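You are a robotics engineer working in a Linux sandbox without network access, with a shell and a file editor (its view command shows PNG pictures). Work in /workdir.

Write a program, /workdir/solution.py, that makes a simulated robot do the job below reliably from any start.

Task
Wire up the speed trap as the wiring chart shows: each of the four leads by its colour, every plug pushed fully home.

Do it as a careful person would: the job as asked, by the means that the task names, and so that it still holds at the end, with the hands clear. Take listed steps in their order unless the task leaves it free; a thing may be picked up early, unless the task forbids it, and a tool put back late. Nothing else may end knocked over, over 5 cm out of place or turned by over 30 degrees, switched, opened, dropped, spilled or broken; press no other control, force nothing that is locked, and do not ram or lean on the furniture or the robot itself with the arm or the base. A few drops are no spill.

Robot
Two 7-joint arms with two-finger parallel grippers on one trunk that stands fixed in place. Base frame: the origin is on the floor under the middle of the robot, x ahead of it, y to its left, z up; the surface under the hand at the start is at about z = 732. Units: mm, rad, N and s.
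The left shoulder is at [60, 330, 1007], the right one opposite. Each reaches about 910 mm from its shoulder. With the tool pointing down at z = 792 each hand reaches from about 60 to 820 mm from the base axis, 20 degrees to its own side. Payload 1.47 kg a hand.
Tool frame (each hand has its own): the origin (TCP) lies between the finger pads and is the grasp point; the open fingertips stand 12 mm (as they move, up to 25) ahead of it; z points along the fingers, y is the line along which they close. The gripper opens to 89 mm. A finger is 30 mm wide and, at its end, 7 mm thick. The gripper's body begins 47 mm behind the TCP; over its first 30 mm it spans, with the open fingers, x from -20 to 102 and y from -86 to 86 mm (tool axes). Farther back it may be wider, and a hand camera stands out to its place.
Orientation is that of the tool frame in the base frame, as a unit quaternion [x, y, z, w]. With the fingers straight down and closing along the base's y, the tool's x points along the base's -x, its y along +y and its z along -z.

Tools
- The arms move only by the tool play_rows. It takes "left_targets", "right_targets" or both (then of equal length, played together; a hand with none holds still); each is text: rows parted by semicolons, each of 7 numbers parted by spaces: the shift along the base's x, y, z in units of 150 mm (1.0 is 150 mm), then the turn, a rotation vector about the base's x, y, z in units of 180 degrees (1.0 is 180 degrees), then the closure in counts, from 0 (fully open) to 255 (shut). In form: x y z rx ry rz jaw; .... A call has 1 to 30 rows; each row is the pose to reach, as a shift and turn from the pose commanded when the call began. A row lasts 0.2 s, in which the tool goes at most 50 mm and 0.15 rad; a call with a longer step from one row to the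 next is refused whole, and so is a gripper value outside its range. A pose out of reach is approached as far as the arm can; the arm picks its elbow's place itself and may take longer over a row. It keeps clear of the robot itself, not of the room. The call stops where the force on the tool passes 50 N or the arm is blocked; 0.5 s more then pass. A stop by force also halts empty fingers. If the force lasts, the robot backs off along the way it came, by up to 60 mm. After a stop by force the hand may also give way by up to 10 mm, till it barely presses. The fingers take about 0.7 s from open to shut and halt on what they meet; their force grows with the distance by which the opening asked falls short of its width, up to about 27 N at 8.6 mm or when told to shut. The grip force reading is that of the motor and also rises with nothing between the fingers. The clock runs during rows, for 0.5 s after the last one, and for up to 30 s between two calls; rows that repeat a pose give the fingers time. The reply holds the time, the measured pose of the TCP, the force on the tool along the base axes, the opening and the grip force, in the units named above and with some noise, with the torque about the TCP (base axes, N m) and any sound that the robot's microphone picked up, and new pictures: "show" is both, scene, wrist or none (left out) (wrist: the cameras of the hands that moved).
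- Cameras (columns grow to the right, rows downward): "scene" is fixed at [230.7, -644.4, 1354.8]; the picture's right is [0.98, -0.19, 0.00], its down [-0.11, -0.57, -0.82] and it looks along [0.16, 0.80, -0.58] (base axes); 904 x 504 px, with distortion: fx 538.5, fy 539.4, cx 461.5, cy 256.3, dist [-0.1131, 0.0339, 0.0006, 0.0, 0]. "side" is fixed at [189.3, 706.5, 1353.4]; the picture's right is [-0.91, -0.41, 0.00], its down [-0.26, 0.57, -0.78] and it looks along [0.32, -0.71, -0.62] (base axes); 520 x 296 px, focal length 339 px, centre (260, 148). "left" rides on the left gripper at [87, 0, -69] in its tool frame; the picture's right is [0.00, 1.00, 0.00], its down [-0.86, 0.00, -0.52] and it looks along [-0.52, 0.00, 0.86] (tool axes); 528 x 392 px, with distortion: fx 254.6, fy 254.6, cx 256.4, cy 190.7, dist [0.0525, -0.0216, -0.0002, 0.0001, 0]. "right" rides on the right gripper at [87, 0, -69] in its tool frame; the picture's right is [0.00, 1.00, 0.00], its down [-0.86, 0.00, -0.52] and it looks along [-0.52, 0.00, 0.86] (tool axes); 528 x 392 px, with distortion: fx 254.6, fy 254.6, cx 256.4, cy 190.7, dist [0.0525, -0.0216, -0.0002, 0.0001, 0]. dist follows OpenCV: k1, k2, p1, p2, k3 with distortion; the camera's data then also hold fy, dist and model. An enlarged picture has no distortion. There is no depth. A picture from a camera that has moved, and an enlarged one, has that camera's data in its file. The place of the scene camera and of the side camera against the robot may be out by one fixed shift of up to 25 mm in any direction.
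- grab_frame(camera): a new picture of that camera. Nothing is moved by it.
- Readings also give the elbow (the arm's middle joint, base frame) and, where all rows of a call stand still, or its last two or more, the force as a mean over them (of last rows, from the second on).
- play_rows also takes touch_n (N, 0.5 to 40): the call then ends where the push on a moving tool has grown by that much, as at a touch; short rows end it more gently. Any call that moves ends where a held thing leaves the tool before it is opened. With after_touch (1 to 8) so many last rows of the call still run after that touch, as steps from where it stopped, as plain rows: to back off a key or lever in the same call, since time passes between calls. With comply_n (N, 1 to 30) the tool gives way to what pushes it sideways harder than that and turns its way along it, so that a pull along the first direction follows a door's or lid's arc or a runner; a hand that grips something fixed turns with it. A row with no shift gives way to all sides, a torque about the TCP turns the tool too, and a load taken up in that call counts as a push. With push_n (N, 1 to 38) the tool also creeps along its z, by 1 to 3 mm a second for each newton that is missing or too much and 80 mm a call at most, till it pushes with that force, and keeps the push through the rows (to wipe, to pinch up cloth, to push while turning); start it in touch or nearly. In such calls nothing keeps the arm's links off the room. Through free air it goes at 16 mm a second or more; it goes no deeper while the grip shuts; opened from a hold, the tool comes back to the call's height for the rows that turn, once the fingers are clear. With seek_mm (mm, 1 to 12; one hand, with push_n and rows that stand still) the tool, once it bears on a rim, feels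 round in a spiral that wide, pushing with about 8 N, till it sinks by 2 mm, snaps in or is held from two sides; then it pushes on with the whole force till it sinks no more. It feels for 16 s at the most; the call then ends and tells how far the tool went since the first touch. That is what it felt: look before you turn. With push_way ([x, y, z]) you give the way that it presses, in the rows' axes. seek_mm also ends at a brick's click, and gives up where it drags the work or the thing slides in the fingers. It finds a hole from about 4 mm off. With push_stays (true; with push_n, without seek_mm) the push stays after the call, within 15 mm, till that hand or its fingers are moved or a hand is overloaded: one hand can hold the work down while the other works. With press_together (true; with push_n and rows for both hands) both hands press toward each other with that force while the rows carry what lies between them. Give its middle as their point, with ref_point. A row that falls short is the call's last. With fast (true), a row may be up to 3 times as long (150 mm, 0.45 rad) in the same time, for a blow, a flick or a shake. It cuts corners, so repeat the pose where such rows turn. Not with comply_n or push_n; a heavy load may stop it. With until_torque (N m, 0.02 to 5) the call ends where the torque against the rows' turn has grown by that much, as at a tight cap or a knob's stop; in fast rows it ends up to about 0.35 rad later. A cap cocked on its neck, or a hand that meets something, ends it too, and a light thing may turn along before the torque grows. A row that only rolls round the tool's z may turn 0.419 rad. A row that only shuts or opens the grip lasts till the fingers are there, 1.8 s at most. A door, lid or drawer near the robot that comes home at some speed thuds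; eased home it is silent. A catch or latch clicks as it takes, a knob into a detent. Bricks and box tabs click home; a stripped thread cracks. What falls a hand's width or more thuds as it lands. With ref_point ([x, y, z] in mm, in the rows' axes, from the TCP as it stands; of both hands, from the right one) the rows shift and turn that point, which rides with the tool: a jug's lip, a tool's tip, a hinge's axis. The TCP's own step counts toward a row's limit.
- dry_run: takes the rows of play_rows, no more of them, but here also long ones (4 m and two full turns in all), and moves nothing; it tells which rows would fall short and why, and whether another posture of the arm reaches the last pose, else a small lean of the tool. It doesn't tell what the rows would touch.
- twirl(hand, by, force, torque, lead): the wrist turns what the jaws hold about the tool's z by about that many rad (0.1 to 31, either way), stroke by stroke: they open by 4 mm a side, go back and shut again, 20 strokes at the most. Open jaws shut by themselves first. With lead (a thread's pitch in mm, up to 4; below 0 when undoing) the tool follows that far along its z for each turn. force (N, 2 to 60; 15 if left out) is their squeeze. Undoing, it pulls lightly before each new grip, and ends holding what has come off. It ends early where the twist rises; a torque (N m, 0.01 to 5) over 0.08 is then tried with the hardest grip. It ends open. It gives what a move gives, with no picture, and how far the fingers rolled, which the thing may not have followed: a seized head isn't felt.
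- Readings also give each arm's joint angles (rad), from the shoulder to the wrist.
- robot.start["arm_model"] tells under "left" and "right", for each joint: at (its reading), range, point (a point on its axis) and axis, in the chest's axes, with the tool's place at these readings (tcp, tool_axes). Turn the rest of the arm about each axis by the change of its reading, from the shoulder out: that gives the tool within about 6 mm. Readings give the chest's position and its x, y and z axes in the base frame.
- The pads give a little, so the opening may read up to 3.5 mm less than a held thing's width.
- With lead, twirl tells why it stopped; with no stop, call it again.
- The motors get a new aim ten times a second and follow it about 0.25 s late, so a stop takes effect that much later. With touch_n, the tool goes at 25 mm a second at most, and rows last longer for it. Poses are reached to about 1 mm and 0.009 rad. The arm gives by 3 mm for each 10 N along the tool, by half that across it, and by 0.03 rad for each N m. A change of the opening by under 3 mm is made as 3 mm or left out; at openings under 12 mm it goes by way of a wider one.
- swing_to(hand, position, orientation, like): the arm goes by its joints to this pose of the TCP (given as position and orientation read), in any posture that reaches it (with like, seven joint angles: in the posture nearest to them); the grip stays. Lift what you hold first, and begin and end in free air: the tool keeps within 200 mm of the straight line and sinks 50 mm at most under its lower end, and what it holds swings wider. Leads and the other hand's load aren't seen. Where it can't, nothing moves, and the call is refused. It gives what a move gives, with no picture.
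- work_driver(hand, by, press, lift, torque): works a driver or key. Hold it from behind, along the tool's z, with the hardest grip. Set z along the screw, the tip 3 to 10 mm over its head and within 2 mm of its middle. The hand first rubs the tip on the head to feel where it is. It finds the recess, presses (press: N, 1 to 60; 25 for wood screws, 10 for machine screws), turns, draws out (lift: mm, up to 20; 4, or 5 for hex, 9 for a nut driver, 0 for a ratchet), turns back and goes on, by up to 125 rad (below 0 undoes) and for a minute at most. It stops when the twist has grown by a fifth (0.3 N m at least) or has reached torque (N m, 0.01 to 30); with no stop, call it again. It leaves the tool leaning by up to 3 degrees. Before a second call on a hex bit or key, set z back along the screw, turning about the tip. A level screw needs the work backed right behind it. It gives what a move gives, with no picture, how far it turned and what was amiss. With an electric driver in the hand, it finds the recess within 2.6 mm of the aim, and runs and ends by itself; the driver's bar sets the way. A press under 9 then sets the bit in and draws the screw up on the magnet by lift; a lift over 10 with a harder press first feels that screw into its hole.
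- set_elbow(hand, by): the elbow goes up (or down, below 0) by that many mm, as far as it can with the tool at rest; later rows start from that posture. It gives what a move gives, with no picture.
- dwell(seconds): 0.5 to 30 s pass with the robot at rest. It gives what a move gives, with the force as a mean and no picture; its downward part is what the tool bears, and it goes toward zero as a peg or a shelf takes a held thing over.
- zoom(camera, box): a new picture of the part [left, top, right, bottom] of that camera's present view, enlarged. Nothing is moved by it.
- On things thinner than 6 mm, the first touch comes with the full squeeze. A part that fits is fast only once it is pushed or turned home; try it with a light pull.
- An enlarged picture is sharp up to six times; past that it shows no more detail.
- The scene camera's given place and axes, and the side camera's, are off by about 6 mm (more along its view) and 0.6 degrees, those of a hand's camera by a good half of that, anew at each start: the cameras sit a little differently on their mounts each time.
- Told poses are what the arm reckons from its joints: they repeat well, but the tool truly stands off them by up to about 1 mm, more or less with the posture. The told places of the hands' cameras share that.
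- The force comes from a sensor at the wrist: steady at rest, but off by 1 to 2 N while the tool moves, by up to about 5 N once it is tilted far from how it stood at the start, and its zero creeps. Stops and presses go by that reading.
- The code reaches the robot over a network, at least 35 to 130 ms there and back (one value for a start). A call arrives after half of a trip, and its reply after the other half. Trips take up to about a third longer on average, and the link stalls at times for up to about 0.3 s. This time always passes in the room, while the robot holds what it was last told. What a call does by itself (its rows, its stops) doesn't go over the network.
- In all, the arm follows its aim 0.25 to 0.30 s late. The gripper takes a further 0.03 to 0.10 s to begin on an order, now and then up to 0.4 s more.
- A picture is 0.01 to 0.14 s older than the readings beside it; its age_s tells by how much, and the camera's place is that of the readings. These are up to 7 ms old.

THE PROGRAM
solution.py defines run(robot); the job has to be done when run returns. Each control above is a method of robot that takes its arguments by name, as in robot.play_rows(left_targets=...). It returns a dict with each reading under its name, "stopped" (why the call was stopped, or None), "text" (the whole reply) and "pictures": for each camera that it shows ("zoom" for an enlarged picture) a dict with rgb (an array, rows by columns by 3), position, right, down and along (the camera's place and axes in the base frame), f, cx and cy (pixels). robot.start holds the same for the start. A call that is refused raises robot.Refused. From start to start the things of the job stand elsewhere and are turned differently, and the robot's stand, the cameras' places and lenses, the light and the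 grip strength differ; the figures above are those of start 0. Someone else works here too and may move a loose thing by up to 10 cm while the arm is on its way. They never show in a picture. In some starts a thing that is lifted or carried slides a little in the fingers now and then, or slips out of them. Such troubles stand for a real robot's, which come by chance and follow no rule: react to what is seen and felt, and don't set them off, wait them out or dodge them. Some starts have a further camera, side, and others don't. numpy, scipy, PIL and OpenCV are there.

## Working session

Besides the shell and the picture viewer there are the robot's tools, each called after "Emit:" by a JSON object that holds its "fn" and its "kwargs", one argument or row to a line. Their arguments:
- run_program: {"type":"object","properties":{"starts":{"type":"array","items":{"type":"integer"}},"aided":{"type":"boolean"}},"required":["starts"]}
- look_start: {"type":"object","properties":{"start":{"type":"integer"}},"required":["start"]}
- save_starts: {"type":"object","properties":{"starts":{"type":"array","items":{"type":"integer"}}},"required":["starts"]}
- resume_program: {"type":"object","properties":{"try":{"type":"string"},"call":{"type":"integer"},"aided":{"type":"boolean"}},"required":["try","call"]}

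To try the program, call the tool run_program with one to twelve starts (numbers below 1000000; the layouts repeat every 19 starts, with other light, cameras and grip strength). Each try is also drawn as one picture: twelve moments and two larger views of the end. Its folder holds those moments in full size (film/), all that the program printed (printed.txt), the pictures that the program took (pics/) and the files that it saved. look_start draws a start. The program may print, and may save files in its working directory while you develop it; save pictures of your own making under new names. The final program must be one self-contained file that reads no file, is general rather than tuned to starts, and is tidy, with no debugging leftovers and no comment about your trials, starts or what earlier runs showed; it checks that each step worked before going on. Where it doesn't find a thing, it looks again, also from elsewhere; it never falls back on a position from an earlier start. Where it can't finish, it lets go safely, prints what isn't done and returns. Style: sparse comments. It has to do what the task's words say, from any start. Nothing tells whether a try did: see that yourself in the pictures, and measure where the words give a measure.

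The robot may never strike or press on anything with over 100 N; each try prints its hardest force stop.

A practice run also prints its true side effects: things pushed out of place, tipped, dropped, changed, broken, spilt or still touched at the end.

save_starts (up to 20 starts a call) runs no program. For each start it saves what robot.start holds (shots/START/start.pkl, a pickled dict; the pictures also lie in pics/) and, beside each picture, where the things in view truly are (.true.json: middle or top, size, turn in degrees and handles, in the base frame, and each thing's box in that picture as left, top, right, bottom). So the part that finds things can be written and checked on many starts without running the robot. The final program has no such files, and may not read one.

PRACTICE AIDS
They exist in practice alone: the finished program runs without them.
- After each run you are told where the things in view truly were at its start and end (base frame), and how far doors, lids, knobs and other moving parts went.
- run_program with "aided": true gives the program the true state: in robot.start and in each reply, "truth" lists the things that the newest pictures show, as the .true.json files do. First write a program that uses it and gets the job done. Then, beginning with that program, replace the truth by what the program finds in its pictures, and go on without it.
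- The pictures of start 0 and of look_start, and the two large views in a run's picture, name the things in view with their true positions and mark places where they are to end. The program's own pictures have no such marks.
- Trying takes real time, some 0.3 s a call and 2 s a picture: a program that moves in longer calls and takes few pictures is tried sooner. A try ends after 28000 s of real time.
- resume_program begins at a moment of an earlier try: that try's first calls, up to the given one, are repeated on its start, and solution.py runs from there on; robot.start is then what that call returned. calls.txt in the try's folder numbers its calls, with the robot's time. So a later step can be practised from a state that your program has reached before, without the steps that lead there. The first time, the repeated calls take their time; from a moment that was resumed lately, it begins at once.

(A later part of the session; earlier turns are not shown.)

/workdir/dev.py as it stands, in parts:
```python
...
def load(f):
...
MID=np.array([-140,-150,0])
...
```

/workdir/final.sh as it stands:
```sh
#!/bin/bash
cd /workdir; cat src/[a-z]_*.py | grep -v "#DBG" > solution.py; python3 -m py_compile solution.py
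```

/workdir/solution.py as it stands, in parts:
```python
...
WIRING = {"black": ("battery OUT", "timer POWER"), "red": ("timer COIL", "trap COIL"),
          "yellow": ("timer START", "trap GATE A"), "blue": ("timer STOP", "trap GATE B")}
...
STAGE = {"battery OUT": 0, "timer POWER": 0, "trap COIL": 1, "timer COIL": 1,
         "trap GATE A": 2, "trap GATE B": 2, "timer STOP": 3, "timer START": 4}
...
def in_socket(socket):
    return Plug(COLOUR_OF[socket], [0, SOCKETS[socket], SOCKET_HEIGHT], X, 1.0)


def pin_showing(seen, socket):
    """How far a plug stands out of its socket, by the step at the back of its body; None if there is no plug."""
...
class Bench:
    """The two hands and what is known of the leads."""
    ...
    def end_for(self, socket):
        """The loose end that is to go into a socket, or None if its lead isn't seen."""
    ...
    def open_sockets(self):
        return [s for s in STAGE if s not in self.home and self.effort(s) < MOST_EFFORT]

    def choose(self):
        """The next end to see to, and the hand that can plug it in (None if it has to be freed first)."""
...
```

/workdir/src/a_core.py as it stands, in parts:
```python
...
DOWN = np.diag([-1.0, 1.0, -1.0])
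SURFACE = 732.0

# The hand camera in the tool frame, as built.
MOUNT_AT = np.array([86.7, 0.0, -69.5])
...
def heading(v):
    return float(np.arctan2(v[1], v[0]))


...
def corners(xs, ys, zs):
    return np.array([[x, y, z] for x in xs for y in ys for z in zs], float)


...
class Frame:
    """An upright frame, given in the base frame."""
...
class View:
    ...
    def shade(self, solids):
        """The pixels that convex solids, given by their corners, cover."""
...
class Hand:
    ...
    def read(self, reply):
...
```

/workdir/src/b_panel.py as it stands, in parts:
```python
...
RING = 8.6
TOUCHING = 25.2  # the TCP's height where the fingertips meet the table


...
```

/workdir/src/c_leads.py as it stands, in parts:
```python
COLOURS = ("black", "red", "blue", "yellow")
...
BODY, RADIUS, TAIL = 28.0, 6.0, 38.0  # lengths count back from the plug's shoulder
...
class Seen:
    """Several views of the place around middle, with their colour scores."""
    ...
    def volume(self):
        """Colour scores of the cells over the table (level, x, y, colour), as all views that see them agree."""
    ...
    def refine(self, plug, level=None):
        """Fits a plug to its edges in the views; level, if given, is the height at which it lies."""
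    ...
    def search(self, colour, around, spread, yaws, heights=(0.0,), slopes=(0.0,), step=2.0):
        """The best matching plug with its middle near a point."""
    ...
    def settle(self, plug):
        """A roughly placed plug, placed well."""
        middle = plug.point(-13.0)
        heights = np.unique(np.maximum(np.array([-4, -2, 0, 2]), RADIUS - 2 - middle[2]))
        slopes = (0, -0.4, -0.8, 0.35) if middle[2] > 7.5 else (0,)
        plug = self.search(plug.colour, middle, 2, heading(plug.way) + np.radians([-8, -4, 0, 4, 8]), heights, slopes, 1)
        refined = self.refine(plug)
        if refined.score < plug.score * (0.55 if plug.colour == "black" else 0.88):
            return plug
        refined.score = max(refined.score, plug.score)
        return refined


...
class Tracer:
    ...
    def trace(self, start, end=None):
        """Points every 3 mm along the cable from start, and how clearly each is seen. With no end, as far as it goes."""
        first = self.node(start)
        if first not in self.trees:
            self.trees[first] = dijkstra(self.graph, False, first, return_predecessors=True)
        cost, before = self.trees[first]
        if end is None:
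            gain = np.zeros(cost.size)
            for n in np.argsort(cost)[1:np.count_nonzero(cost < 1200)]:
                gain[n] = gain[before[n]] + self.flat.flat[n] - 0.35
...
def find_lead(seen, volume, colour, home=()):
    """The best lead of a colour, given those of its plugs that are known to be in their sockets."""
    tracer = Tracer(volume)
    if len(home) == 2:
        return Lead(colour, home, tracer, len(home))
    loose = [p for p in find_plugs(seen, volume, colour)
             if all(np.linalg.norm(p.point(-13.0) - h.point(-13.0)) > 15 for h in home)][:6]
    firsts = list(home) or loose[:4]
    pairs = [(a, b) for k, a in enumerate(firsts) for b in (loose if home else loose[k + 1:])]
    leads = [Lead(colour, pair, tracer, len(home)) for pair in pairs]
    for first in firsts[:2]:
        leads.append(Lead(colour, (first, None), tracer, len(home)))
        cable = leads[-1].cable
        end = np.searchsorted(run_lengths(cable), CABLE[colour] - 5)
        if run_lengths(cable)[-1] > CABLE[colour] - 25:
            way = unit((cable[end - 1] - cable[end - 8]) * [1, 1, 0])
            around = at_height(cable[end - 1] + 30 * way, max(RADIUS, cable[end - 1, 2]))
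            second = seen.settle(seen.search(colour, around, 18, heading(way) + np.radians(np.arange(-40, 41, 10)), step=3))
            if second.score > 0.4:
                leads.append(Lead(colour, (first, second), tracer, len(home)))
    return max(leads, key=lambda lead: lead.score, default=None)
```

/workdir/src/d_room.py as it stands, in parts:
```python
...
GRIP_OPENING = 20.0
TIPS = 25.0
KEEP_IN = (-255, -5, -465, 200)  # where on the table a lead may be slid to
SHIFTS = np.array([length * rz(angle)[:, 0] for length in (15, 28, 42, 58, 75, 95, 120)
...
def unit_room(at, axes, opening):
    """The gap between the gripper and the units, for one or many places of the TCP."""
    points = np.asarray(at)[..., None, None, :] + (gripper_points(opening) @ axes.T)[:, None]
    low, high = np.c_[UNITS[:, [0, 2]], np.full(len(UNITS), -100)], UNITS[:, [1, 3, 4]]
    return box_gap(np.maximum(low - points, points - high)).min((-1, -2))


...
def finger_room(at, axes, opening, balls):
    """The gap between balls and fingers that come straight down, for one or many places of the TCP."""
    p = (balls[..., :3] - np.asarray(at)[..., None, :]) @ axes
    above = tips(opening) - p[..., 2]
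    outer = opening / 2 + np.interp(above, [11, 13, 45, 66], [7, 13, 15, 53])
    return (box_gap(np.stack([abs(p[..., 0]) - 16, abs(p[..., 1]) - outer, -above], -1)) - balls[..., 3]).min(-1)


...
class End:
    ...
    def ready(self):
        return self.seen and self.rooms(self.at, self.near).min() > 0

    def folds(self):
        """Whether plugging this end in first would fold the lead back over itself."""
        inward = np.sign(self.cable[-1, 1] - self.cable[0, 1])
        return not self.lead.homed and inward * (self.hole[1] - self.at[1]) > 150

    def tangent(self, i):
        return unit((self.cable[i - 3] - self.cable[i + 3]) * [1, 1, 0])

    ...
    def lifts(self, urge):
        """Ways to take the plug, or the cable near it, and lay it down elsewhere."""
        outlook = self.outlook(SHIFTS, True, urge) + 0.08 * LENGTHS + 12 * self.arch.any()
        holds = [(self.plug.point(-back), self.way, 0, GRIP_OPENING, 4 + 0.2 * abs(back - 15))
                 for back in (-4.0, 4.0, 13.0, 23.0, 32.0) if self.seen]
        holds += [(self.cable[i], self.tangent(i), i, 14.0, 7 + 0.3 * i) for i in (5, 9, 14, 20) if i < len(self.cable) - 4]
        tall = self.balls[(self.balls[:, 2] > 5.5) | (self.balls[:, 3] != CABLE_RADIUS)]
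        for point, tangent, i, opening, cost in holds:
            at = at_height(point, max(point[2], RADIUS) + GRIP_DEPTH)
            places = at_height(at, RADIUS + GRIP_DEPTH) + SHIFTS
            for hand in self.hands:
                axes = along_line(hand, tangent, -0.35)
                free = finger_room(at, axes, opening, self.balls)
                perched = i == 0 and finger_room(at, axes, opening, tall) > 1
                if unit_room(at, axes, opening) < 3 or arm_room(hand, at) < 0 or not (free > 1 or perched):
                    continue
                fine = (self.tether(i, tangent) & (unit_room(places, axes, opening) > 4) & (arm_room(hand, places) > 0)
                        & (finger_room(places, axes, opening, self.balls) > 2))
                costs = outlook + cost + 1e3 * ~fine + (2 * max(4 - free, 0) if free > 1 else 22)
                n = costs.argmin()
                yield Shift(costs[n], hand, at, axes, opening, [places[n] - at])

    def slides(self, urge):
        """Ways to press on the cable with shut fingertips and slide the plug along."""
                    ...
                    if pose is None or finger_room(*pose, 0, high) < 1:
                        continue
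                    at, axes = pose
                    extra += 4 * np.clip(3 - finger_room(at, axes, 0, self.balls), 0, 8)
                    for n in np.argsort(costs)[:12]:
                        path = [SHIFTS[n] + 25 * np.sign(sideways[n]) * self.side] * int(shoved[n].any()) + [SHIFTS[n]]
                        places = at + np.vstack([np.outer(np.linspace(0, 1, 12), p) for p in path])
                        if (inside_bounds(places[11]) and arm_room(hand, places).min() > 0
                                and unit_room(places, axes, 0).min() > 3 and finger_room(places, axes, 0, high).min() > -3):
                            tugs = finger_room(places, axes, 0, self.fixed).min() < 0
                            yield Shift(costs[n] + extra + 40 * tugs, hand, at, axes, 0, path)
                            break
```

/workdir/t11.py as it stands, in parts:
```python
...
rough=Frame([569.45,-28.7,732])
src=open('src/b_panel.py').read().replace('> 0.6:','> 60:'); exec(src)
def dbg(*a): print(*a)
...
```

```bash
cd /workdir && python3 - <<'EOF'
def edit(p,pairs):
    s=open(p).read()
    for a,b in pairs:
        assert s.count(a)==1,(a,s.count(a))
        s=s.replace(a,b)
    open(p,'w').write(s)
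edit('src/a_core.py',[("SURFACE = 732.0\n","SURFACE = 732.0\nTIPS = 25.0  # how far the nearly shut fingertips stand ahead of the TCP\n")])
edit('src/b_panel.py',[("TOUCHING = 25.2  # the TCP's height where the fingertips meet the table\n","TOUCHING = TIPS + 0.2\n")])
edit('src/c_leads.py',[
("""        plug = self.search(plug.colour, middle, 2, heading(plug.way) + np.radians([-8, -4, 0, 4, 8]), heights, slopes, 1)
""","""        yaws = heading(plug.way) + np.radians([-8, -4, 0, 4, 8])
        plug = self.search(plug.colour, middle, 2, yaws, heights, slopes, step=1)
"""),
('''"""Points every 3 mm along the cable from start, and how clearly each is seen. With no end, as far as it goes."""''','''"""Points every 3 mm along the cable from start to end (or as far as it shows), and how clear each is."""'''),
("""            second = seen.settle(seen.search(colour, around, 18, heading(way) + np.radians(np.arange(-40, 41, 10)), step=3))
""","""            yaws = heading(way) + np.radians(np.arange(-40, 41, 10))
            second = seen.settle(seen.search(colour, around, 18, yaws, step=3))
""")])
edit('src/d_room.py',[("TIPS = 25.0\n",""),
("""        holds += [(self.cable[i], self.tangent(i), i, 14.0, 7 + 0.3 * i) for i in (5, 9, 14, 20) if i < len(self.cable) - 4]
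""","""        holds += [(self.cable[i], self.tangent(i), i, 14.0, 7 + 0.3 * i)
                  for i in (5, 9, 14, 20) if i < len(self.cable) - 4]
"""),
("""                                and unit_room(places, axes, 0).min() > 3 and finger_room(places, axes, 0, high).min() > -3):
""","""                                and unit_room(places, axes, 0).min() > 3
                                and finger_room(places, axes, 0, high).min() > -3):
""")])
EOF
./final.sh; awk 'length>120{print FILENAME": "FNR": "length}' solution.py; nproc; cat > fuzz.py <<'EOF'
import os; os.environ['OMP_NUM_THREADS']='1'; os.environ['OPENBLAS_NUM_THREADS']='1'
exec(open('dev.py').read())
import random,traceback,warnings
from multiprocessing import Pool
cv2.setNumThreads(1)
FS=sorted(glob.glob('runs/024_*/d*_survey.pkl'))
class H:
    def __init__(s,side,fr): s.side=side; s.name=str(side); s.frame=Frame(fr['origin'],fr['yaw'])
    def can_reach(s,p): return True
def one(k):
    rnd=random.Random(k); f=rnd.choice(FS); d=load(f)
    warnings.simplefilter('error')
    try:
        boxes=[(rnd.uniform(-300,0),rnd.uniform(-450,200),rnd.uniform(10,150),rnd.uniform(10,260)) for _ in range(rnd.choice([1,3,6,14]))]
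        for v in d['views']:
            v.rgb=v.rgb.copy(); g=np.median(v.rgb.reshape(-1,3),0)
            v.rgb[v.shade([corners((x-a/2,x+a/2),(y-b/2,y+b/2),(0,40)) for x,y,a,b in boxes])]=g
            if k%17==0: v.rgb[:]=g
        b=Bench.__new__(Bench); b.hands=[H(1,d['frames'][0]),H(-1,d['frames'][1])]; b.home=set(d['home']); b.blocked=set()
        b.setbacks={s:rnd.choice([0,0,3]) for s in STAGE}; b.shifted={s:[] for s in STAGE}
        if k%3==0: b.home^={rnd.choice(list(STAGE))}
        seen=Seen(d['views'],MID); V=seen.volume()
        L={c:find_lead(seen,V[...,i],c,[in_socket(s) for s in WIRING[c] if s in b.home]) for i,c in enumerate(COLOURS)}
        b.leads={c:l for c,l in L.items() if l}
        try: b.choose()
        except Trouble: pass
        for s in b.open_sockets()[:3]:
            e=b.end_for(s)
            if e: list(e.lifts(1)); list(e.slides(1)); e.ready(); e.folds()
        for s in list(STAGE)[:2]: pin_showing(Seen(d['views'][:1],MID),s)
        p=seen.settle(seen.search('black',np.array([rnd.uniform(-400,50),rnd.uniform(-700,400),6.]),4,[0.,.1],step=1)); seen.refine(p,level=RADIUS)
    except Exception as e:
        return k,traceback.format_exc().splitlines()[-4:]
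with Pool(min(8,os.cpu_count())) as P:
    res=[r for r in P.map(one,range(int(sys.argv[1])),1) if r]
from collections import Counter
print(len(res)); 
for m,n in Counter(' | '.join(x.strip()[:130] for x in r[1]) for r in res).most_common(8): print(n,m)
EOF
time python3 fuzz.py 120
```

```text
2
0Exception ignored in: <_io.FileIO name='runs/024_start117573/d001_survey.pkl' mode='rb' closefd=True>
Traceback (most recent call last):
  File "<string>", line 7, in load
ResourceWarning: unclosed file <_io.BufferedReader name='runs/024_start117573/d001_survey.pkl'>
Exception ignored in: <_io.FileIO name='runs/024_start455722/d001_survey.pkl' mode='rb' closefd=True>
Traceback (most recent call last):
  File "<string>", line 7, in load
ResourceWarning: unclosed file <_io.BufferedReader name='runs/024_start455722/d001_survey.pkl'>
Exception ignored in: <_io.FileIO name='runs/024_start455722/d001_survey.pkl' mode='rb' closefd=True>
Traceback (most recent call last):
  File "<string>", line 7, in load
ResourceWarning: unclosed file <_io.BufferedReader name='runs/024_start455722/d001_survey.pkl'>
Exception ignored in: <_io.FileIO name='runs/024_start924036/d025_survey.pkl' mode='rb' closefd=True>
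Traceback (most recent call last):
  File "<string>", line 7, in load
ResourceWarning: unclosed file <_io.BufferedReader name='runs/024_start924036/d025_survey.pkl'>
Exception ignored in: <_io.FileIO name='runs/024_start90584/d028_survey.pkl' mode='rb' closefd=True>
Traceback (most recent call last):
  File "<string>", line 7, in load
ResourceWarning: unclosed file <_io.BufferedReader name='runs/024_start90584/d028_survey.pkl'>
Exception ignored in: <_io.FileIO name='runs/024_start492019/d026_survey.pkl' mode='rb' closefd=True>
Traceback (most recent call last):
  File "<string>", line 7, in load
ResourceWarning: unclosed file <_io.BufferedReader name='runs/024_start492019/d026_survey.pkl'>
Exception ignored in: <_io.FileIO name='runs/024_start403614/d028_survey.pkl' mode='rb' closefd=True>
Traceback (most recent call last):
  File "<string>", line 7, in load
ResourceWarning: unclosed file <_io.BufferedReader name='runs/024_start403614/d028_survey.pkl'>
Exception ignored in: <_io.FileIO name='runs/024_start726055/d018_survey.pkl' mode='rb' closefd=True>
Traceback (most recent call last):
  File "<string>", line 7, in load
ResourceWarning: unclosed file <_io.BufferedReader name='runs/024_start726055/d018_survey.pkl'>
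Exception ignored in: <_io.FileIO name='runs/024_start90584/d028_survey.pkl' mode='rb' closefd=True>
Traceback (most recent call last):
  File "<string>", line 7, in load
ResourceWarning: unclosed file <_io.BufferedReader name='runs/024_start90584/d028_survey.pkl'>
Exception ignored in: <_io.FileIO name='runs/024_start726055/d009_survey.pkl' mode='rb' closefd=True>
Traceback (most recent call last):
  File "<string>", line 7, in load
ResourceWarning: unclosed file <_io.BufferedReader name='runs/024_start726055/d009_survey.pkl'>
Exception ignored in: <_io.FileIO name='runs/024_start726055/d025_survey.pkl' mode='rb' closefd=True>
Traceback (most recent call last):
  File "<string>", line 7, in load
ResourceWarning: unclosed file <_io.BufferedReader name='runs/024_start726055/d025_survey.pkl'>
Exception ignored in: <_io.FileIO name='runs/024_start455722/d015_survey.pkl' mode='rb' closefd=True>
Traceback (most recent call last):
  File "<string>", line 7, in load
ResourceWarning: unclosed file <_io.BufferedReader name='runs/024_start455722/d015_survey.pkl'>
Exception ignored in: <_io.FileIO name='runs/024_start117573/d028_survey.pkl' mode='rb' closefd=True>
Traceback (most recent call last):
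  File "<string>", line 7, in load
ResourceWarning: unclosed file <_io.BufferedReader name='runs/024_start117573/d028_survey.pkl'>
Exception ignored in: <_io.FileIO name='runs/024_start403614/d017_survey.pkl' mode='rb' closefd=True>
Traceback (most recent call last):
  File "<string>", line 7, in load
ResourceWarning: unclosed file <_io.BufferedReader name='runs/024_start403614/d017_survey.pkl'>
Exception ignored in: <_io.FileIO name='runs/024_start60498/d019_survey.pkl' mode='rb' closefd=True>
Traceback (most recent call last):
  File "<string>", line 7, in load
ResourceWarning: unclosed file <_io.BufferedReader name='runs/024_start60498/d019_survey.pkl'>
Exception ignored in: <_io.FileIO name='runs/024_start90584/d001_survey.pkl' mode='rb' closefd=True>
Traceback (most recent call last):
  File "<string>", line 7, in load
ResourceWarning: unclosed file <_io.BufferedReader name='runs/024_start90584/d001_survey.pkl'>
Exception ignored in: <_io.FileIO name='runs/024_start403614/d006_survey.pkl' mode='rb' closefd=True>
Traceback (most recent call last):
  File "<string>", line 7, in load
ResourceWarning: unclosed file <_io.BufferedReader name='runs/024_start403614/d006_survey.pkl'>
Exception ignored in: <_io.FileIO name='runs/024_start100716/d024_survey.pkl' mode='rb' closefd=True>
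Traceback (most recent call last):
  File "<string>", line 7, in load
ResourceWarning: unclosed file <_io.BufferedReader name='runs/024_start100716/d024_survey.pkl'>
Exception ignored in: <_io.FileIO name='runs/024_start188230/d019_survey.pkl' mode='rb' closefd=True>
Traceback (most recent call last):
  File "<string>", line 7, in load
ResourceWarning: unclosed file <_io.BufferedReader name='runs/024_start188230/d019_survey.pkl'>
Exception ignored in: <_io.FileIO name='runs/024_start188230/d029_survey.pkl' mode='rb' closefd=True>
Traceback (most recent call last):
  File "<string>", line 7, in load
ResourceWarning: unclosed file <_io.BufferedReader name='runs/024_start188230/d029_survey.pkl'>
Exception ignored in: <_io.FileIO name='runs/024_start188230/d012_survey.pkl' mode='rb' closefd=True>
Traceback (most recent call last):
  File "<string>", line 7, in load
ResourceWarning: unclosed file <_io.BufferedReader name='runs/024_start188230/d012_survey.pkl'>
Exception ignored in: <_io.FileIO name='runs/024_start492019/d008_survey.pkl' mode='rb' closefd=True>
Traceback (most recent call last):
  File "<string>", line 7, in load
ResourceWarning: unclosed file <_io.BufferedReader name='runs/024_start492019/d008_survey.pkl'>
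Exception ignored in: <_io.FileIO name='runs/024_start667658/d002_survey.pkl' mode='rb' closefd=True>
Traceback (most recent call last):
  File "<string>", line 7, in load
ResourceWarning: unclosed file <_io.BufferedReader name='runs/024_start667658/d002_survey.pkl'>
Exception ignored in: <_io.FileIO name='runs/024_start60498/d027_survey.pkl' mode='rb' closefd=True>
Traceback (most recent call last):
  File "<string>", line 7, in load
ResourceWarning: unclosed file <_io.BufferedReader name='runs/024_start60498/d027_survey.pkl'>
Exception ignored in: <_io.FileIO name='runs/024_start403614/d011_survey.pkl' mode='rb' closefd=True>
Traceback (most recent call last):
  File "<string>", line 7, in load
ResourceWarning: unclosed file <_io.BufferedReader name='runs/024_start403614/d011_survey.pkl'>
Exception ignored in: <_io.FileIO name='runs/024_start810916/d001_survey.pkl' mode='rb' closefd=True>
Traceback (most recent call last):
  File "<string>", line 7, in load
ResourceWarning: unclosed file <_io.BufferedReader name='runs/024_start810916/d001_survey.pkl'>
Exception ignored in: <_io.FileIO name='runs/024_start188230/d001_survey.pkl' mode='rb' closefd=True>
Traceback (most recent call last):
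  File "<string>", line 7, in load
ResourceWarning: unclosed file <_io.BufferedReader name='runs/024_start188230/d001_survey.pkl'>
Exception ignored in: <_io.FileIO name='runs/024_start90584/d018_survey.pkl' mode='rb' closefd=True>
Traceback (most recent call last):
  File "<string>", line 7, in load
ResourceWarning: unclosed file <_io.BufferedReader name='runs/024_start90584/d018_survey.pkl'>
Exception ignored in: <_io.FileIO name='runs/024_start90584/d012_survey.pkl' mode='rb' closefd=True>
Traceback (most recent call last):
  File "<string>", line 7, in load
ResourceWarning: unclosed file <_io.BufferedReader name='runs/024_start90584/d012_survey.pkl'>
Exception ignored in: <_io.FileIO name='runs/024_start100716/d006_survey.pkl' mode='rb' closefd=True>
Traceback (most recent call last):
  File "<string>", line 7, in load
ResourceWarning: unclosed file <_io.BufferedReader name='runs/024_start100716/d006_survey.pkl'>
Exception ignored in: <_io.FileIO name='runs/024_start117573/d010_survey.pkl' mode='rb' closefd=True>
Traceback (most recent call last):
  File "<string>", line 7, in load
ResourceWarning: unclosed file <_io.BufferedReader name='runs/024_start117573/d010_survey.pkl'>
Exception ignored in: <_io.FileIO name='runs/024_start90584/d028_survey.pkl' mode='rb' closefd=True>
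Traceback (most recent call last):
  File "<string>", line 7, in load
ResourceWarning: unclosed file <_io.BufferedReader name='runs/024_start90584/d028_survey.pkl'>
Exception ignored in: <_io.FileIO name='runs/024_start90584/d005_survey.pkl' mode='rb' closefd=True>
Traceback (most recent call last):
  File "<string>", line 7, in load
ResourceWarning: unclosed file <_io.BufferedReader name='runs/024_start90584/d005_survey.pkl'>
Exception ignored in: <_io.FileIO name='runs/024_start90584/d018_survey.pkl' mode='rb' closefd=True>
Traceback (most recent call last):
  File "<string>", line 7, in load
ResourceWarning: unclosed file <_io.BufferedReader name='runs/024_start90584/d018_survey.pkl'>
Exception ignored in: <_io.FileIO name='runs/024_start60498/d001_survey.pkl' mode='rb' closefd=True>
Traceback (most recent call last):
  File "<string>", line 7, in load
ResourceWarning: unclosed file <_io.BufferedReader name='runs/024_start60498/d001_survey.pkl'>
Exception ignored in: <_io.FileIO name='runs/024_start924036/d017_survey.pkl' mode='rb' closefd=True>
Traceback (most recent call last):
  File "<string>", line 7, in load
ResourceWarning: unclosed file <_io.BufferedReader name='runs/024_start924036/d017_survey.pkl'>
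Exception ignored in: <_io.FileIO name='runs/024_start667658/d021_survey.pkl' mode='rb' closefd=True>
Traceback (most recent call last):
  File "<string>", line 7, in load
ResourceWarning: unclosed file <_io.BufferedReader name='runs/024_start667658/d021_survey.pkl'>
Exception ignored in: <_io.FileIO name='runs/024_start403614/d017_survey.pkl' mode='rb' closefd=True>
Traceback (most recent call last):
  File "<string>", line 7, in load
ResourceWarning: unclosed file <_io.BufferedReader name='runs/024_start403614/d017_survey.pkl'>
Exception ignored in: <_io.FileIO name='runs/024_start726055/d015_survey.pkl' mode='rb' closefd=True>
Traceback (most recent call last):
  File "<string>", line 7, in load
ResourceWarning: unclosed file <_io.BufferedReader name='runs/024_start726055/d015_survey.pkl'>
Exception ignored in: <_io.FileIO name='runs/024_start667658/d001_survey.pkl' mode='rb' closefd=True>
Traceback (most recent call last):
  File "<string>", line 7, in load
ResourceWarning: unclosed file <_io.BufferedReader name='runs/024_start667658/d001_survey.pkl'>
Exception ignored in: <_io.FileIO name='runs/024_start188230/d001_survey.pkl' mode='rb' closefd=True>
Traceback (most recent call last):
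  File "<string>", line 7, in load
ResourceWarning: unclosed file <_io.BufferedReader name='runs/024_start188230/d001_survey.pkl'>
Exception ignored in: <_io.FileIO name='runs/024_start100716/d018_survey.pkl' mode='rb' closefd=True>
Traceback (most recent call last):
  File "<string>", line 7, in load
ResourceWarning: unclosed file <_io.BufferedReader name='runs/024_start100716/d018_survey.pkl'>
Exception ignored in: <_io.FileIO name='runs/024_start667658/d016_survey.pkl' mode='rb' closefd=True>
Traceback (most recent call last):
  File "<string>", line 7, in load
ResourceWarning: unclosed file <_io.BufferedReader name='runs/024_start667658/d016_survey.pkl'>
Exception ignored in: <_io.FileIO name='runs/024_start455722/d022_survey.pkl' mode='rb' closefd=True>
Traceback (most recent call last):
  File "<string>", line 7, in load
ResourceWarning: unclosed file <_io.BufferedReader name='runs/024_start455722/d022_survey.pkl'>
Exception ignored in: <_io.FileIO name='runs/024_start117573/d010_survey.pkl' mode='rb' closefd=True>
Traceback (most recent call last):
  File "<string>", line 7, in load
ResourceWarning: unclosed file <_io.BufferedReader name='runs/024_start117573/d010_survey.pkl'>
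Exception ignored in: <_io.FileIO name='runs/024_start60498/d015_survey.pkl' mode='rb' closefd=True>
Traceback (most recent call last):
  File "<string>", line 7, in load
ResourceWarning: unclosed file <_io.BufferedReader name='runs/024_start60498/d015_survey.pkl'>
Exception ignored in: <_io.FileIO name='runs/024_start90584/d018_survey.pkl' mode='rb' closefd=True>
Traceback (most recent call last):
  File "<string>", line 7, in load
ResourceWarning: unclosed file <_io.BufferedReader name='runs/024_start90584/d018_survey.pkl'>
Exception ignored in: <_io.FileIO name='runs/024_start117573/d006_survey.pkl' mode='rb' closefd=True>
Traceback (most recent call last):
  File "<string>", line 7, in load
ResourceWarning: unclosed file <_io.BufferedReader name='runs/024_start117573/d006_survey.pkl'>
Exception ignored in: <_io.FileIO name='runs/024_start810916/d012_survey.pkl' mode='rb' closefd=True>
Traceback (most recent call last):
  File "<string>", line 7, in load
ResourceWarning: unclosed file <_io.BufferedReader name='runs/024_start810916/d012_survey.pkl'>
Exception ignored in: <_io.FileIO name='runs/024_start455722/d005_survey.pkl' mode='rb' closefd=True>
Traceback (most recent call last):
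  File "<string>", line 7, in load
ResourceWarning: unclosed file <_io.BufferedReader name='runs/024_start455722/d005_survey.pkl'>
Exception ignored in: <_io.FileIO name='runs/024_start455722/d019_survey.pkl' mode='rb' closefd=True>
Traceback (most recent call last):
  File "<string>", line 7, in load
ResourceWarning: unclosed file <_io.BufferedReader name='runs/024_start455722/d019_survey.pkl'>
Exception ignored in: <_io.FileIO name='runs/024_start924036/d021_survey.pkl' mode='rb' closefd=True>
Traceback (most recent call last):
  File "<string>", line 7, in load
ResourceWarning: unclosed file <_io.BufferedReader name='runs/024_start924036/d021_survey.pkl'>
Exception ignored in: <_io.FileIO name='runs/024_start188230/d012_survey.pkl' mode='rb' closefd=True>
Traceback (most recent call last):
  File "<string>", line 7, in load
ResourceWarning: unclosed file <_io.BufferedReader name='runs/024_start188230/d012_survey.pkl'>
Exception ignored in: <_io.FileIO name='runs/024_start117573/d020_survey.pkl' mode='rb' closefd=True>
Traceback (most recent call last):
  File "<string>", line 7, in load
ResourceWarning: unclosed file <_io.BufferedReader name='runs/024_start117573/d020_survey.pkl'>
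Exception ignored in: <_io.FileIO name='runs/024_start90584/d025_survey.pkl' mode='rb' closefd=True>
Traceback (most recent call last):
  File "<string>", line 7, in load
ResourceWarning: unclosed file <_io.BufferedReader name='runs/024_start90584/d025_survey.pkl'>
Exception ignored in: <_io.FileIO name='runs/024_start100716/d021_survey.pkl' mode='rb' closefd=True>
Traceback (most recent call last):
  File "<string>", line 7, in load
ResourceWarning: unclosed file <_io.BufferedReader name='runs/024_start100716/d021_survey.pkl'>
Exception ignored in: <_io.FileIO name='runs/024_start924036/d002_survey.pkl' mode='rb' closefd=True>
< truncated lines 226-250 >
... last):
  File "<string>", line 7, in load
ResourceWarning: unclosed file <_io.BufferedReader name='runs/024_start726055/d025_survey.pkl'>
Exception ignored in: <_io.FileIO name='runs/024_start667658/d020_survey.pkl' mode='rb' closefd=True>
Traceback (most recent call last):
  File "<string>", line 7, in load
ResourceWarning: unclosed file <_io.BufferedReader name='runs/024_start667658/d020_survey.pkl'>
Exception ignored in: <_io.FileIO name='runs/024_start117573/d009_survey.pkl' mode='rb' closefd=True>
Traceback (most recent call last):
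  File "<string>", line 7, in load
ResourceWarning: unclosed file <_io.BufferedReader name='runs/024_start117573/d009_survey.pkl'>
Exception ignored in: <_io.FileIO name='runs/024_start117573/d010_survey.pkl' mode='rb' closefd=True>
Traceback (most recent call last):
  File "<string>", line 7, in load
ResourceWarning: unclosed file <_io.BufferedReader name='runs/024_start117573/d010_survey.pkl'>
Exception ignored in: <_io.FileIO name='runs/024_start726055/d021_survey.pkl' mode='rb' closefd=True>
Traceback (most recent call last):
  File "<string>", line 7, in load
ResourceWarning: unclosed file <_io.BufferedReader name='runs/024_start726055/d021_survey.pkl'>
Exception ignored in: <_io.FileIO name='runs/024_start100716/d018_survey.pkl' mode='rb' closefd=True>
Traceback (most recent call last):
  File "<string>", line 7, in load
ResourceWarning: unclosed file <_io.BufferedReader name='runs/024_start100716/d018_survey.pkl'>
Exception ignored in: <_io.FileIO name='runs/024_start188230/d003_survey.pkl' mode='rb' closefd=True>
Traceback (most recent call last):
  File "<string>", line 7, in load
ResourceWarning: unclosed file <_io.BufferedReader name='runs/024_start188230/d003_survey.pkl'>
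Exception ignored in: <_io.FileIO name='runs/024_start492019/d026_survey.pkl' mode='rb' closefd=True>
Traceback (most recent call last):
  File "<string>", line 7, in load
ResourceWarning: unclosed file <_io.BufferedReader name='runs/024_start492019/d026_survey.pkl'>
Exception ignored in: <_io.FileIO name='runs/024_start117573/d009_survey.pkl' mode='rb' closefd=True>
Traceback (most recent call last):
  File "<string>", line 7, in load
ResourceWarning: unclosed file <_io.BufferedReader name='runs/024_start117573/d009_survey.pkl'>
Exception ignored in: <_io.FileIO name='runs/024_start492019/d001_survey.pkl' mode='rb' closefd=True>
Traceback (most recent call last):
  File "<string>", line 7, in load
ResourceWarning: unclosed file <_io.BufferedReader name='runs/024_start492019/d001_survey.pkl'>
Exception ignored in: <_io.FileIO name='runs/024_start924036/d018_survey.pkl' mode='rb' closefd=True>
Traceback (most recent call last):
  File "<string>", line 7, in load
ResourceWarning: unclosed file <_io.BufferedReader name='runs/024_start924036/d018_survey.pkl'>
Exception ignored in: <_io.FileIO name='runs/024_start726055/d009_survey.pkl' mode='rb' closefd=True>
Traceback (most recent call last):
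  File "<string>", line 7, in load
ResourceWarning: unclosed file <_io.BufferedReader name='runs/024_start726055/d009_survey.pkl'>
Exception ignored in: <_io.FileIO name='runs/024_start60498/d023_survey.pkl' mode='rb' closefd=True>
Traceback (most recent call last):
  File "<string>", line 7, in load
ResourceWarning: unclosed file <_io.BufferedReader name='runs/024_start60498/d023_survey.pkl'>
Exception ignored in: <_io.FileIO name='runs/024_start455722/d009_survey.pkl' mode='rb' closefd=True>
Traceback (most recent call last):
  File "<string>", line 7, in load
ResourceWarning: unclosed file <_io.BufferedReader name='runs/024_start455722/d009_survey.pkl'>
Exception ignored in: <_io.FileIO name='runs/024_start403614/d008_survey.pkl' mode='rb' closefd=True>
Traceback (most recent call last):
  File "<string>", line 7, in load
ResourceWarning: unclosed file <_io.BufferedReader name='runs/024_start403614/d008_survey.pkl'>
Exception ignored in: <_io.FileIO name='runs/024_start188230/d016_survey.pkl' mode='rb' closefd=True>
Traceback (most recent call last):
  File "<string>", line 7, in load
ResourceWarning: unclosed file <_io.BufferedReader name='runs/024_start188230/d016_survey.pkl'>
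Exception ignored in: <_io.FileIO name='runs/024_start455722/d022_survey.pkl' mode='rb' closefd=True>
Traceback (most recent call last):
  File "<string>", line 7, in load
ResourceWarning: unclosed file <_io.BufferedReader name='runs/024_start455722/d022_survey.pkl'>
Exception ignored in: <_io.FileIO name='runs/024_start810916/d018_survey.pkl' mode='rb' closefd=True>
Traceback (most recent call last):
  File "<string>", line 7, in load
ResourceWarning: unclosed file <_io.BufferedReader name='runs/024_start810916/d018_survey.pkl'>
Exception ignored in: <_io.FileIO name='runs/024_start188230/d016_survey.pkl' mode='rb' closefd=True>
Traceback (most recent call last):
  File "<string>", line 7, in load
ResourceWarning: unclosed file <_io.BufferedReader name='runs/024_start188230/d016_survey.pkl'>
Exception ignored in: <_io.FileIO name='runs/024_start810916/d012_survey.pkl' mode='rb' closefd=True>
Traceback (most recent call last):
  File "<string>", line 7, in load
ResourceWarning: unclosed file <_io.BufferedReader name='runs/024_start810916/d012_survey.pkl'>
Exception ignored in: <_io.FileIO name='runs/024_start492019/d002_survey.pkl' mode='rb' closefd=True>
Traceback (most recent call last):
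  File "<string>", line 7, in load
ResourceWarning: unclosed file <_io.BufferedReader name='runs/024_start492019/d002_survey.pkl'>
Exception ignored in: <_io.FileIO name='runs/024_start403614/d011_survey.pkl' mode='rb' closefd=True>
Traceback (most recent call last):
  File "<string>", line 7, in load
ResourceWarning: unclosed file <_io.BufferedReader name='runs/024_start403614/d011_survey.pkl'>
Exception ignored in: <_io.FileIO name='runs/024_start100716/d014_survey.pkl' mode='rb' closefd=True>
Traceback (most recent call last):
  File "<string>", line 7, in load
ResourceWarning: unclosed file <_io.BufferedReader name='runs/024_start100716/d014_survey.pkl'>
Exception ignored in: <_io.FileIO name='runs/024_start188230/d016_survey.pkl' mode='rb' closefd=True>
Traceback (most recent call last):
  File "<string>", line 7, in load
ResourceWarning: unclosed file <_io.BufferedReader name='runs/024_start188230/d016_survey.pkl'>
Exception ignored in: <_io.FileIO name='runs/024_start667658/d009_survey.pkl' mode='rb' closefd=True>
Traceback (most recent call last):
  File "<string>", line 7, in load
ResourceWarning: unclosed file <_io.BufferedReader name='runs/024_start667658/d009_survey.pkl'>
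Exception ignored in: <_io.FileIO name='runs/024_start117573/d011_survey.pkl' mode='rb' closefd=True>
Traceback (most recent call last):
  File "<string>", line 7, in load
ResourceWarning: unclosed file <_io.BufferedReader name='runs/024_start117573/d011_survey.pkl'>
Exception ignored in: <_io.FileIO name='runs/024_start403614/d014_survey.pkl' mode='rb' closefd=True>
Traceback (most recent call last):
  File "<string>", line 7, in load
ResourceWarning: unclosed file <_io.BufferedReader name='runs/024_start403614/d014_survey.pkl'>
Exception ignored in: <_io.FileIO name='runs/024_start117573/d014_survey.pkl' mode='rb' closefd=True>
Traceback (most recent call last):
  File "<string>", line 7, in load
ResourceWarning: unclosed file <_io.BufferedReader name='runs/024_start117573/d014_survey.pkl'>
Exception ignored in: <_io.FileIO name='runs/024_start667658/d021_survey.pkl' mode='rb' closefd=True>
Traceback (most recent call last):
  File "<string>", line 7, in load
ResourceWarning: unclosed file <_io.BufferedReader name='runs/024_start667658/d021_survey.pkl'>
Exception ignored in: <_io.FileIO name='runs/024_start810916/d009_survey.pkl' mode='rb' closefd=True>
Traceback (most recent call last):
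  File "<string>", line 7, in load
ResourceWarning: unclosed file <_io.BufferedReader name='runs/024_start810916/d009_survey.pkl'>
Exception ignored in: <_io.FileIO name='runs/024_start90584/d015_survey.pkl' mode='rb' closefd=True>
Traceback (most recent call last):
  File "<string>", line 7, in load
ResourceWarning: unclosed file <_io.BufferedReader name='runs/024_start90584/d015_survey.pkl'>
Exception ignored in: <_io.FileIO name='runs/024_start90584/d006_survey.pkl' mode='rb' closefd=True>
Traceback (most recent call last):
  File "<string>", line 7, in load
ResourceWarning: unclosed file <_io.BufferedReader name='runs/024_start90584/d006_survey.pkl'>
Exception ignored in: <_io.FileIO name='runs/024_start60498/d023_survey.pkl' mode='rb' closefd=True>
Traceback (most recent call last):
  File "<string>", line 7, in load
ResourceWarning: unclosed file <_io.BufferedReader name='runs/024_start60498/d023_survey.pkl'>
Exception ignored in: <_io.FileIO name='runs/024_start403614/d009_survey.pkl' mode='rb' closefd=True>
Traceback (most recent call last):
  File "<string>", line 7, in load
ResourceWarning: unclosed file <_io.BufferedReader name='runs/024_start403614/d009_survey.pkl'>
Exception ignored in: <_io.FileIO name='runs/024_start60498/d018_survey.pkl' mode='rb' closefd=True>
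Traceback (most recent call last):
  File "<string>", line 7, in load
ResourceWarning: unclosed file <_io.BufferedReader name='runs/024_start60498/d018_survey.pkl'>
Exception ignored in: <_io.FileIO name='runs/024_start667658/d013_survey.pkl' mode='rb' closefd=True>
Traceback (most recent call last):
  File "<string>", line 7, in load
ResourceWarning: unclosed file <_io.BufferedReader name='runs/024_start667658/d013_survey.pkl'>
Exception ignored in: <_io.FileIO name='runs/024_start188230/d016_survey.pkl' mode='rb' closefd=True>
Traceback (most recent call last):
  File "<string>", line 7, in load
ResourceWarning: unclosed file <_io.BufferedReader name='runs/024_start188230/d016_survey.pkl'>
Exception ignored in: <_io.FileIO name='runs/024_start924036/d002_survey.pkl' mode='rb' closefd=True>
Traceback (most recent call last):
  File "<string>", line 7, in load
ResourceWarning: unclosed file <_io.BufferedReader name='runs/024_start924036/d002_survey.pkl'>
Exception ignored in: <_io.FileIO name='runs/024_start188230/d016_survey.pkl' mode='rb' closefd=True>
Traceback (most recent call last):
  File "<string>", line 7, in load
ResourceWarning: unclosed file <_io.BufferedReader name='runs/024_start188230/d016_survey.pkl'>
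Exception ignored in: <_io.FileIO name='runs/024_start726055/d012_survey.pkl' mode='rb' closefd=True>
Traceback (most recent call last):
  File "<string>", line 7, in load
ResourceWarning: unclosed file <_io.BufferedReader name='runs/024_start726055/d012_survey.pkl'>
Exception ignored in: <_io.FileIO name='runs/024_start100716/d008_survey.pkl' mode='rb' closefd=True>
Traceback (most recent call last):
  File "<string>", line 7, in load
ResourceWarning: unclosed file <_io.BufferedReader name='runs/024_start100716/d008_survey.pkl'>
Exception ignored in: <_io.FileIO name='runs/024_start924036/d007_survey.pkl' mode='rb' closefd=True>
Traceback (most recent call last):
  File "<string>", line 7, in load
ResourceWarning: unclosed file <_io.BufferedReader name='runs/024_start924036/d007_survey.pkl'>
Exception ignored in: <_io.FileIO name='runs/024_start810916/d001_survey.pkl' mode='rb' closefd=True>
Traceback (most recent call last):
  File "<string>", line 7, in load
ResourceWarning: unclosed file <_io.BufferedReader name='runs/024_start810916/d001_survey.pkl'>
Exception ignored in: <_io.FileIO name='runs/024_start455722/d008_survey.pkl' mode='rb' closefd=True>
Traceback (most recent call last):
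  File "<string>", line 7, in load
ResourceWarning: unclosed file <_io.BufferedReader name='runs/024_start455722/d008_survey.pkl'>
Exception ignored in: <_io.FileIO name='runs/024_start188230/d008_survey.pkl' mode='rb' closefd=True>
Traceback (most recent call last):
  File "<string>", line 7, in load
ResourceWarning: unclosed file <_io.BufferedReader name='runs/024_start188230/d008_survey.pkl'>
Exception ignored in: <_io.FileIO name='runs/024_start492019/d001_survey.pkl' mode='rb' closefd=True>
Traceback (most recent call last):
  File "<string>", line 7, in load
ResourceWarning: unclosed file <_io.BufferedReader name='runs/024_start492019/d001_survey.pkl'>
Exception ignored in: <_io.FileIO name='runs/024_start667658/d005_survey.pkl' mode='rb' closefd=True>
Traceback (most recent call last):
  File "<string>", line 7, in load
ResourceWarning: unclosed file <_io.BufferedReader name='runs/024_start667658/d005_survey.pkl'>
Exception ignored in: <_io.FileIO name='runs/024_start403614/d018_survey.pkl' mode='rb' closefd=True>
Traceback (most recent call last):
  File "<string>", line 7, in load
ResourceWarning: unclosed file <_io.BufferedReader name='runs/024_start403614/d018_survey.pkl'>
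Exception ignored in: <_io.FileIO name='runs/024_start810916/d002_survey.pkl' mode='rb' closefd=True>
Traceback (most recent call last):
  File "<string>", line 7, in load
ResourceWarning: unclosed file <_io.BufferedReader name='runs/024_start810916/d002_survey.pkl'>
Exception ignored in: <_io.FileIO name='runs/024_start100716/d014_survey.pkl' mode='rb' closefd=True>
Traceback (most recent call last):
  File "<string>", line 7, in load
ResourceWarning: unclosed file <_io.BufferedReader name='runs/024_start100716/d014_survey.pkl'>
Exception ignored in: <_io.FileIO name='runs/024_start455722/d002_survey.pkl' mode='rb' closefd=True>
Traceback (most recent call last):
  File "<string>", line 7, in load
ResourceWarning: unclosed file <_io.BufferedReader name='runs/024_start455722/d002_survey.pkl'>
Exception ignored in: <_io.FileIO name='runs/024_start492019/d002_survey.pkl' mode='rb' closefd=True>
Traceback (most recent call last):
  File "<string>", line 7, in load
ResourceWarning: unclosed file <_io.BufferedReader name='runs/024_start492019/d002_survey.pkl'>
Exception ignored in: <_io.FileIO name='runs/024_start924036/d013_survey.pkl' mode='rb' closefd=True>
Traceback (most recent call last):
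  File "<string>", line 7, in load
ResourceWarning: unclosed file <_io.BufferedReader name='runs/024_start924036/d013_survey.pkl'>
Exception ignored in: <_io.FileIO name='runs/024_start455722/d002_survey.pkl' mode='rb' closefd=True>
Traceback (most recent call last):
  File "<string>", line 7, in load
ResourceWarning: unclosed file <_io.BufferedReader name='runs/024_start455722/d002_survey.pkl'>
Exception ignored in: <_io.FileIO name='runs/024_start924036/d029_survey.pkl' mode='rb' closefd=True>
Traceback (most recent call last):
  File "<string>", line 7, in load
ResourceWarning: unclosed file <_io.BufferedReader name='runs/024_start924036/d029_survey.pkl'>
Exception ignored in: <_io.FileIO name='runs/024_start492019/d005_survey.pkl' mode='rb' closefd=True>
Traceback (most recent call last):
  File "<string>", line 7, in load
ResourceWarning: unclosed file <_io.BufferedReader name='runs/024_start492019/d005_survey.pkl'>

real	8m10.694s
user	15m5.926s
sys	0m54.509s
```

```bash
cd /workdir && ./final.sh && cp solution.py final_v1.py && md5sum solution.py && python3 -c "
import random,glob,re
used={int(re.search(r'(\d+)$',d).group(1)) for d in glob.glob('runs/*')+glob.glob('shots/*')}
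random.seed(11)
L=[random.randrange(20,50000)*19+l for l in (0,1,2,3,4,5,6,7,8,9,10,11,12,13,14,15,16,17,18,17,16,9,2,11)]
print(L[:12],L[12:],set(L)&used)"
```

```text
7fde1d1af8995941ab2daff017e9ddc6  solution.py
[563673, 697396, 580186, 562992, 632723, 731771, 236841, 230306, 637800, 592790, 784691, 764875] [232211, 117585, 556467, 378172, 176944, 113295, 671155, 863852, 790397, 52525, 741800, 493669] set()
```

```bash
cd /workdir && md5sum solution.py final_v1.py && wc -l solution.py && ls runs | tail -5
```

```text
7fde1d1af8995941ab2daff017e9ddc6  solution.py
7fde1d1af8995941ab2daff017e9ddc6  final_v1.py
1455 solution.py
024_start667658
024_start726055
024_start810916
024_start90584
024_start924036
```

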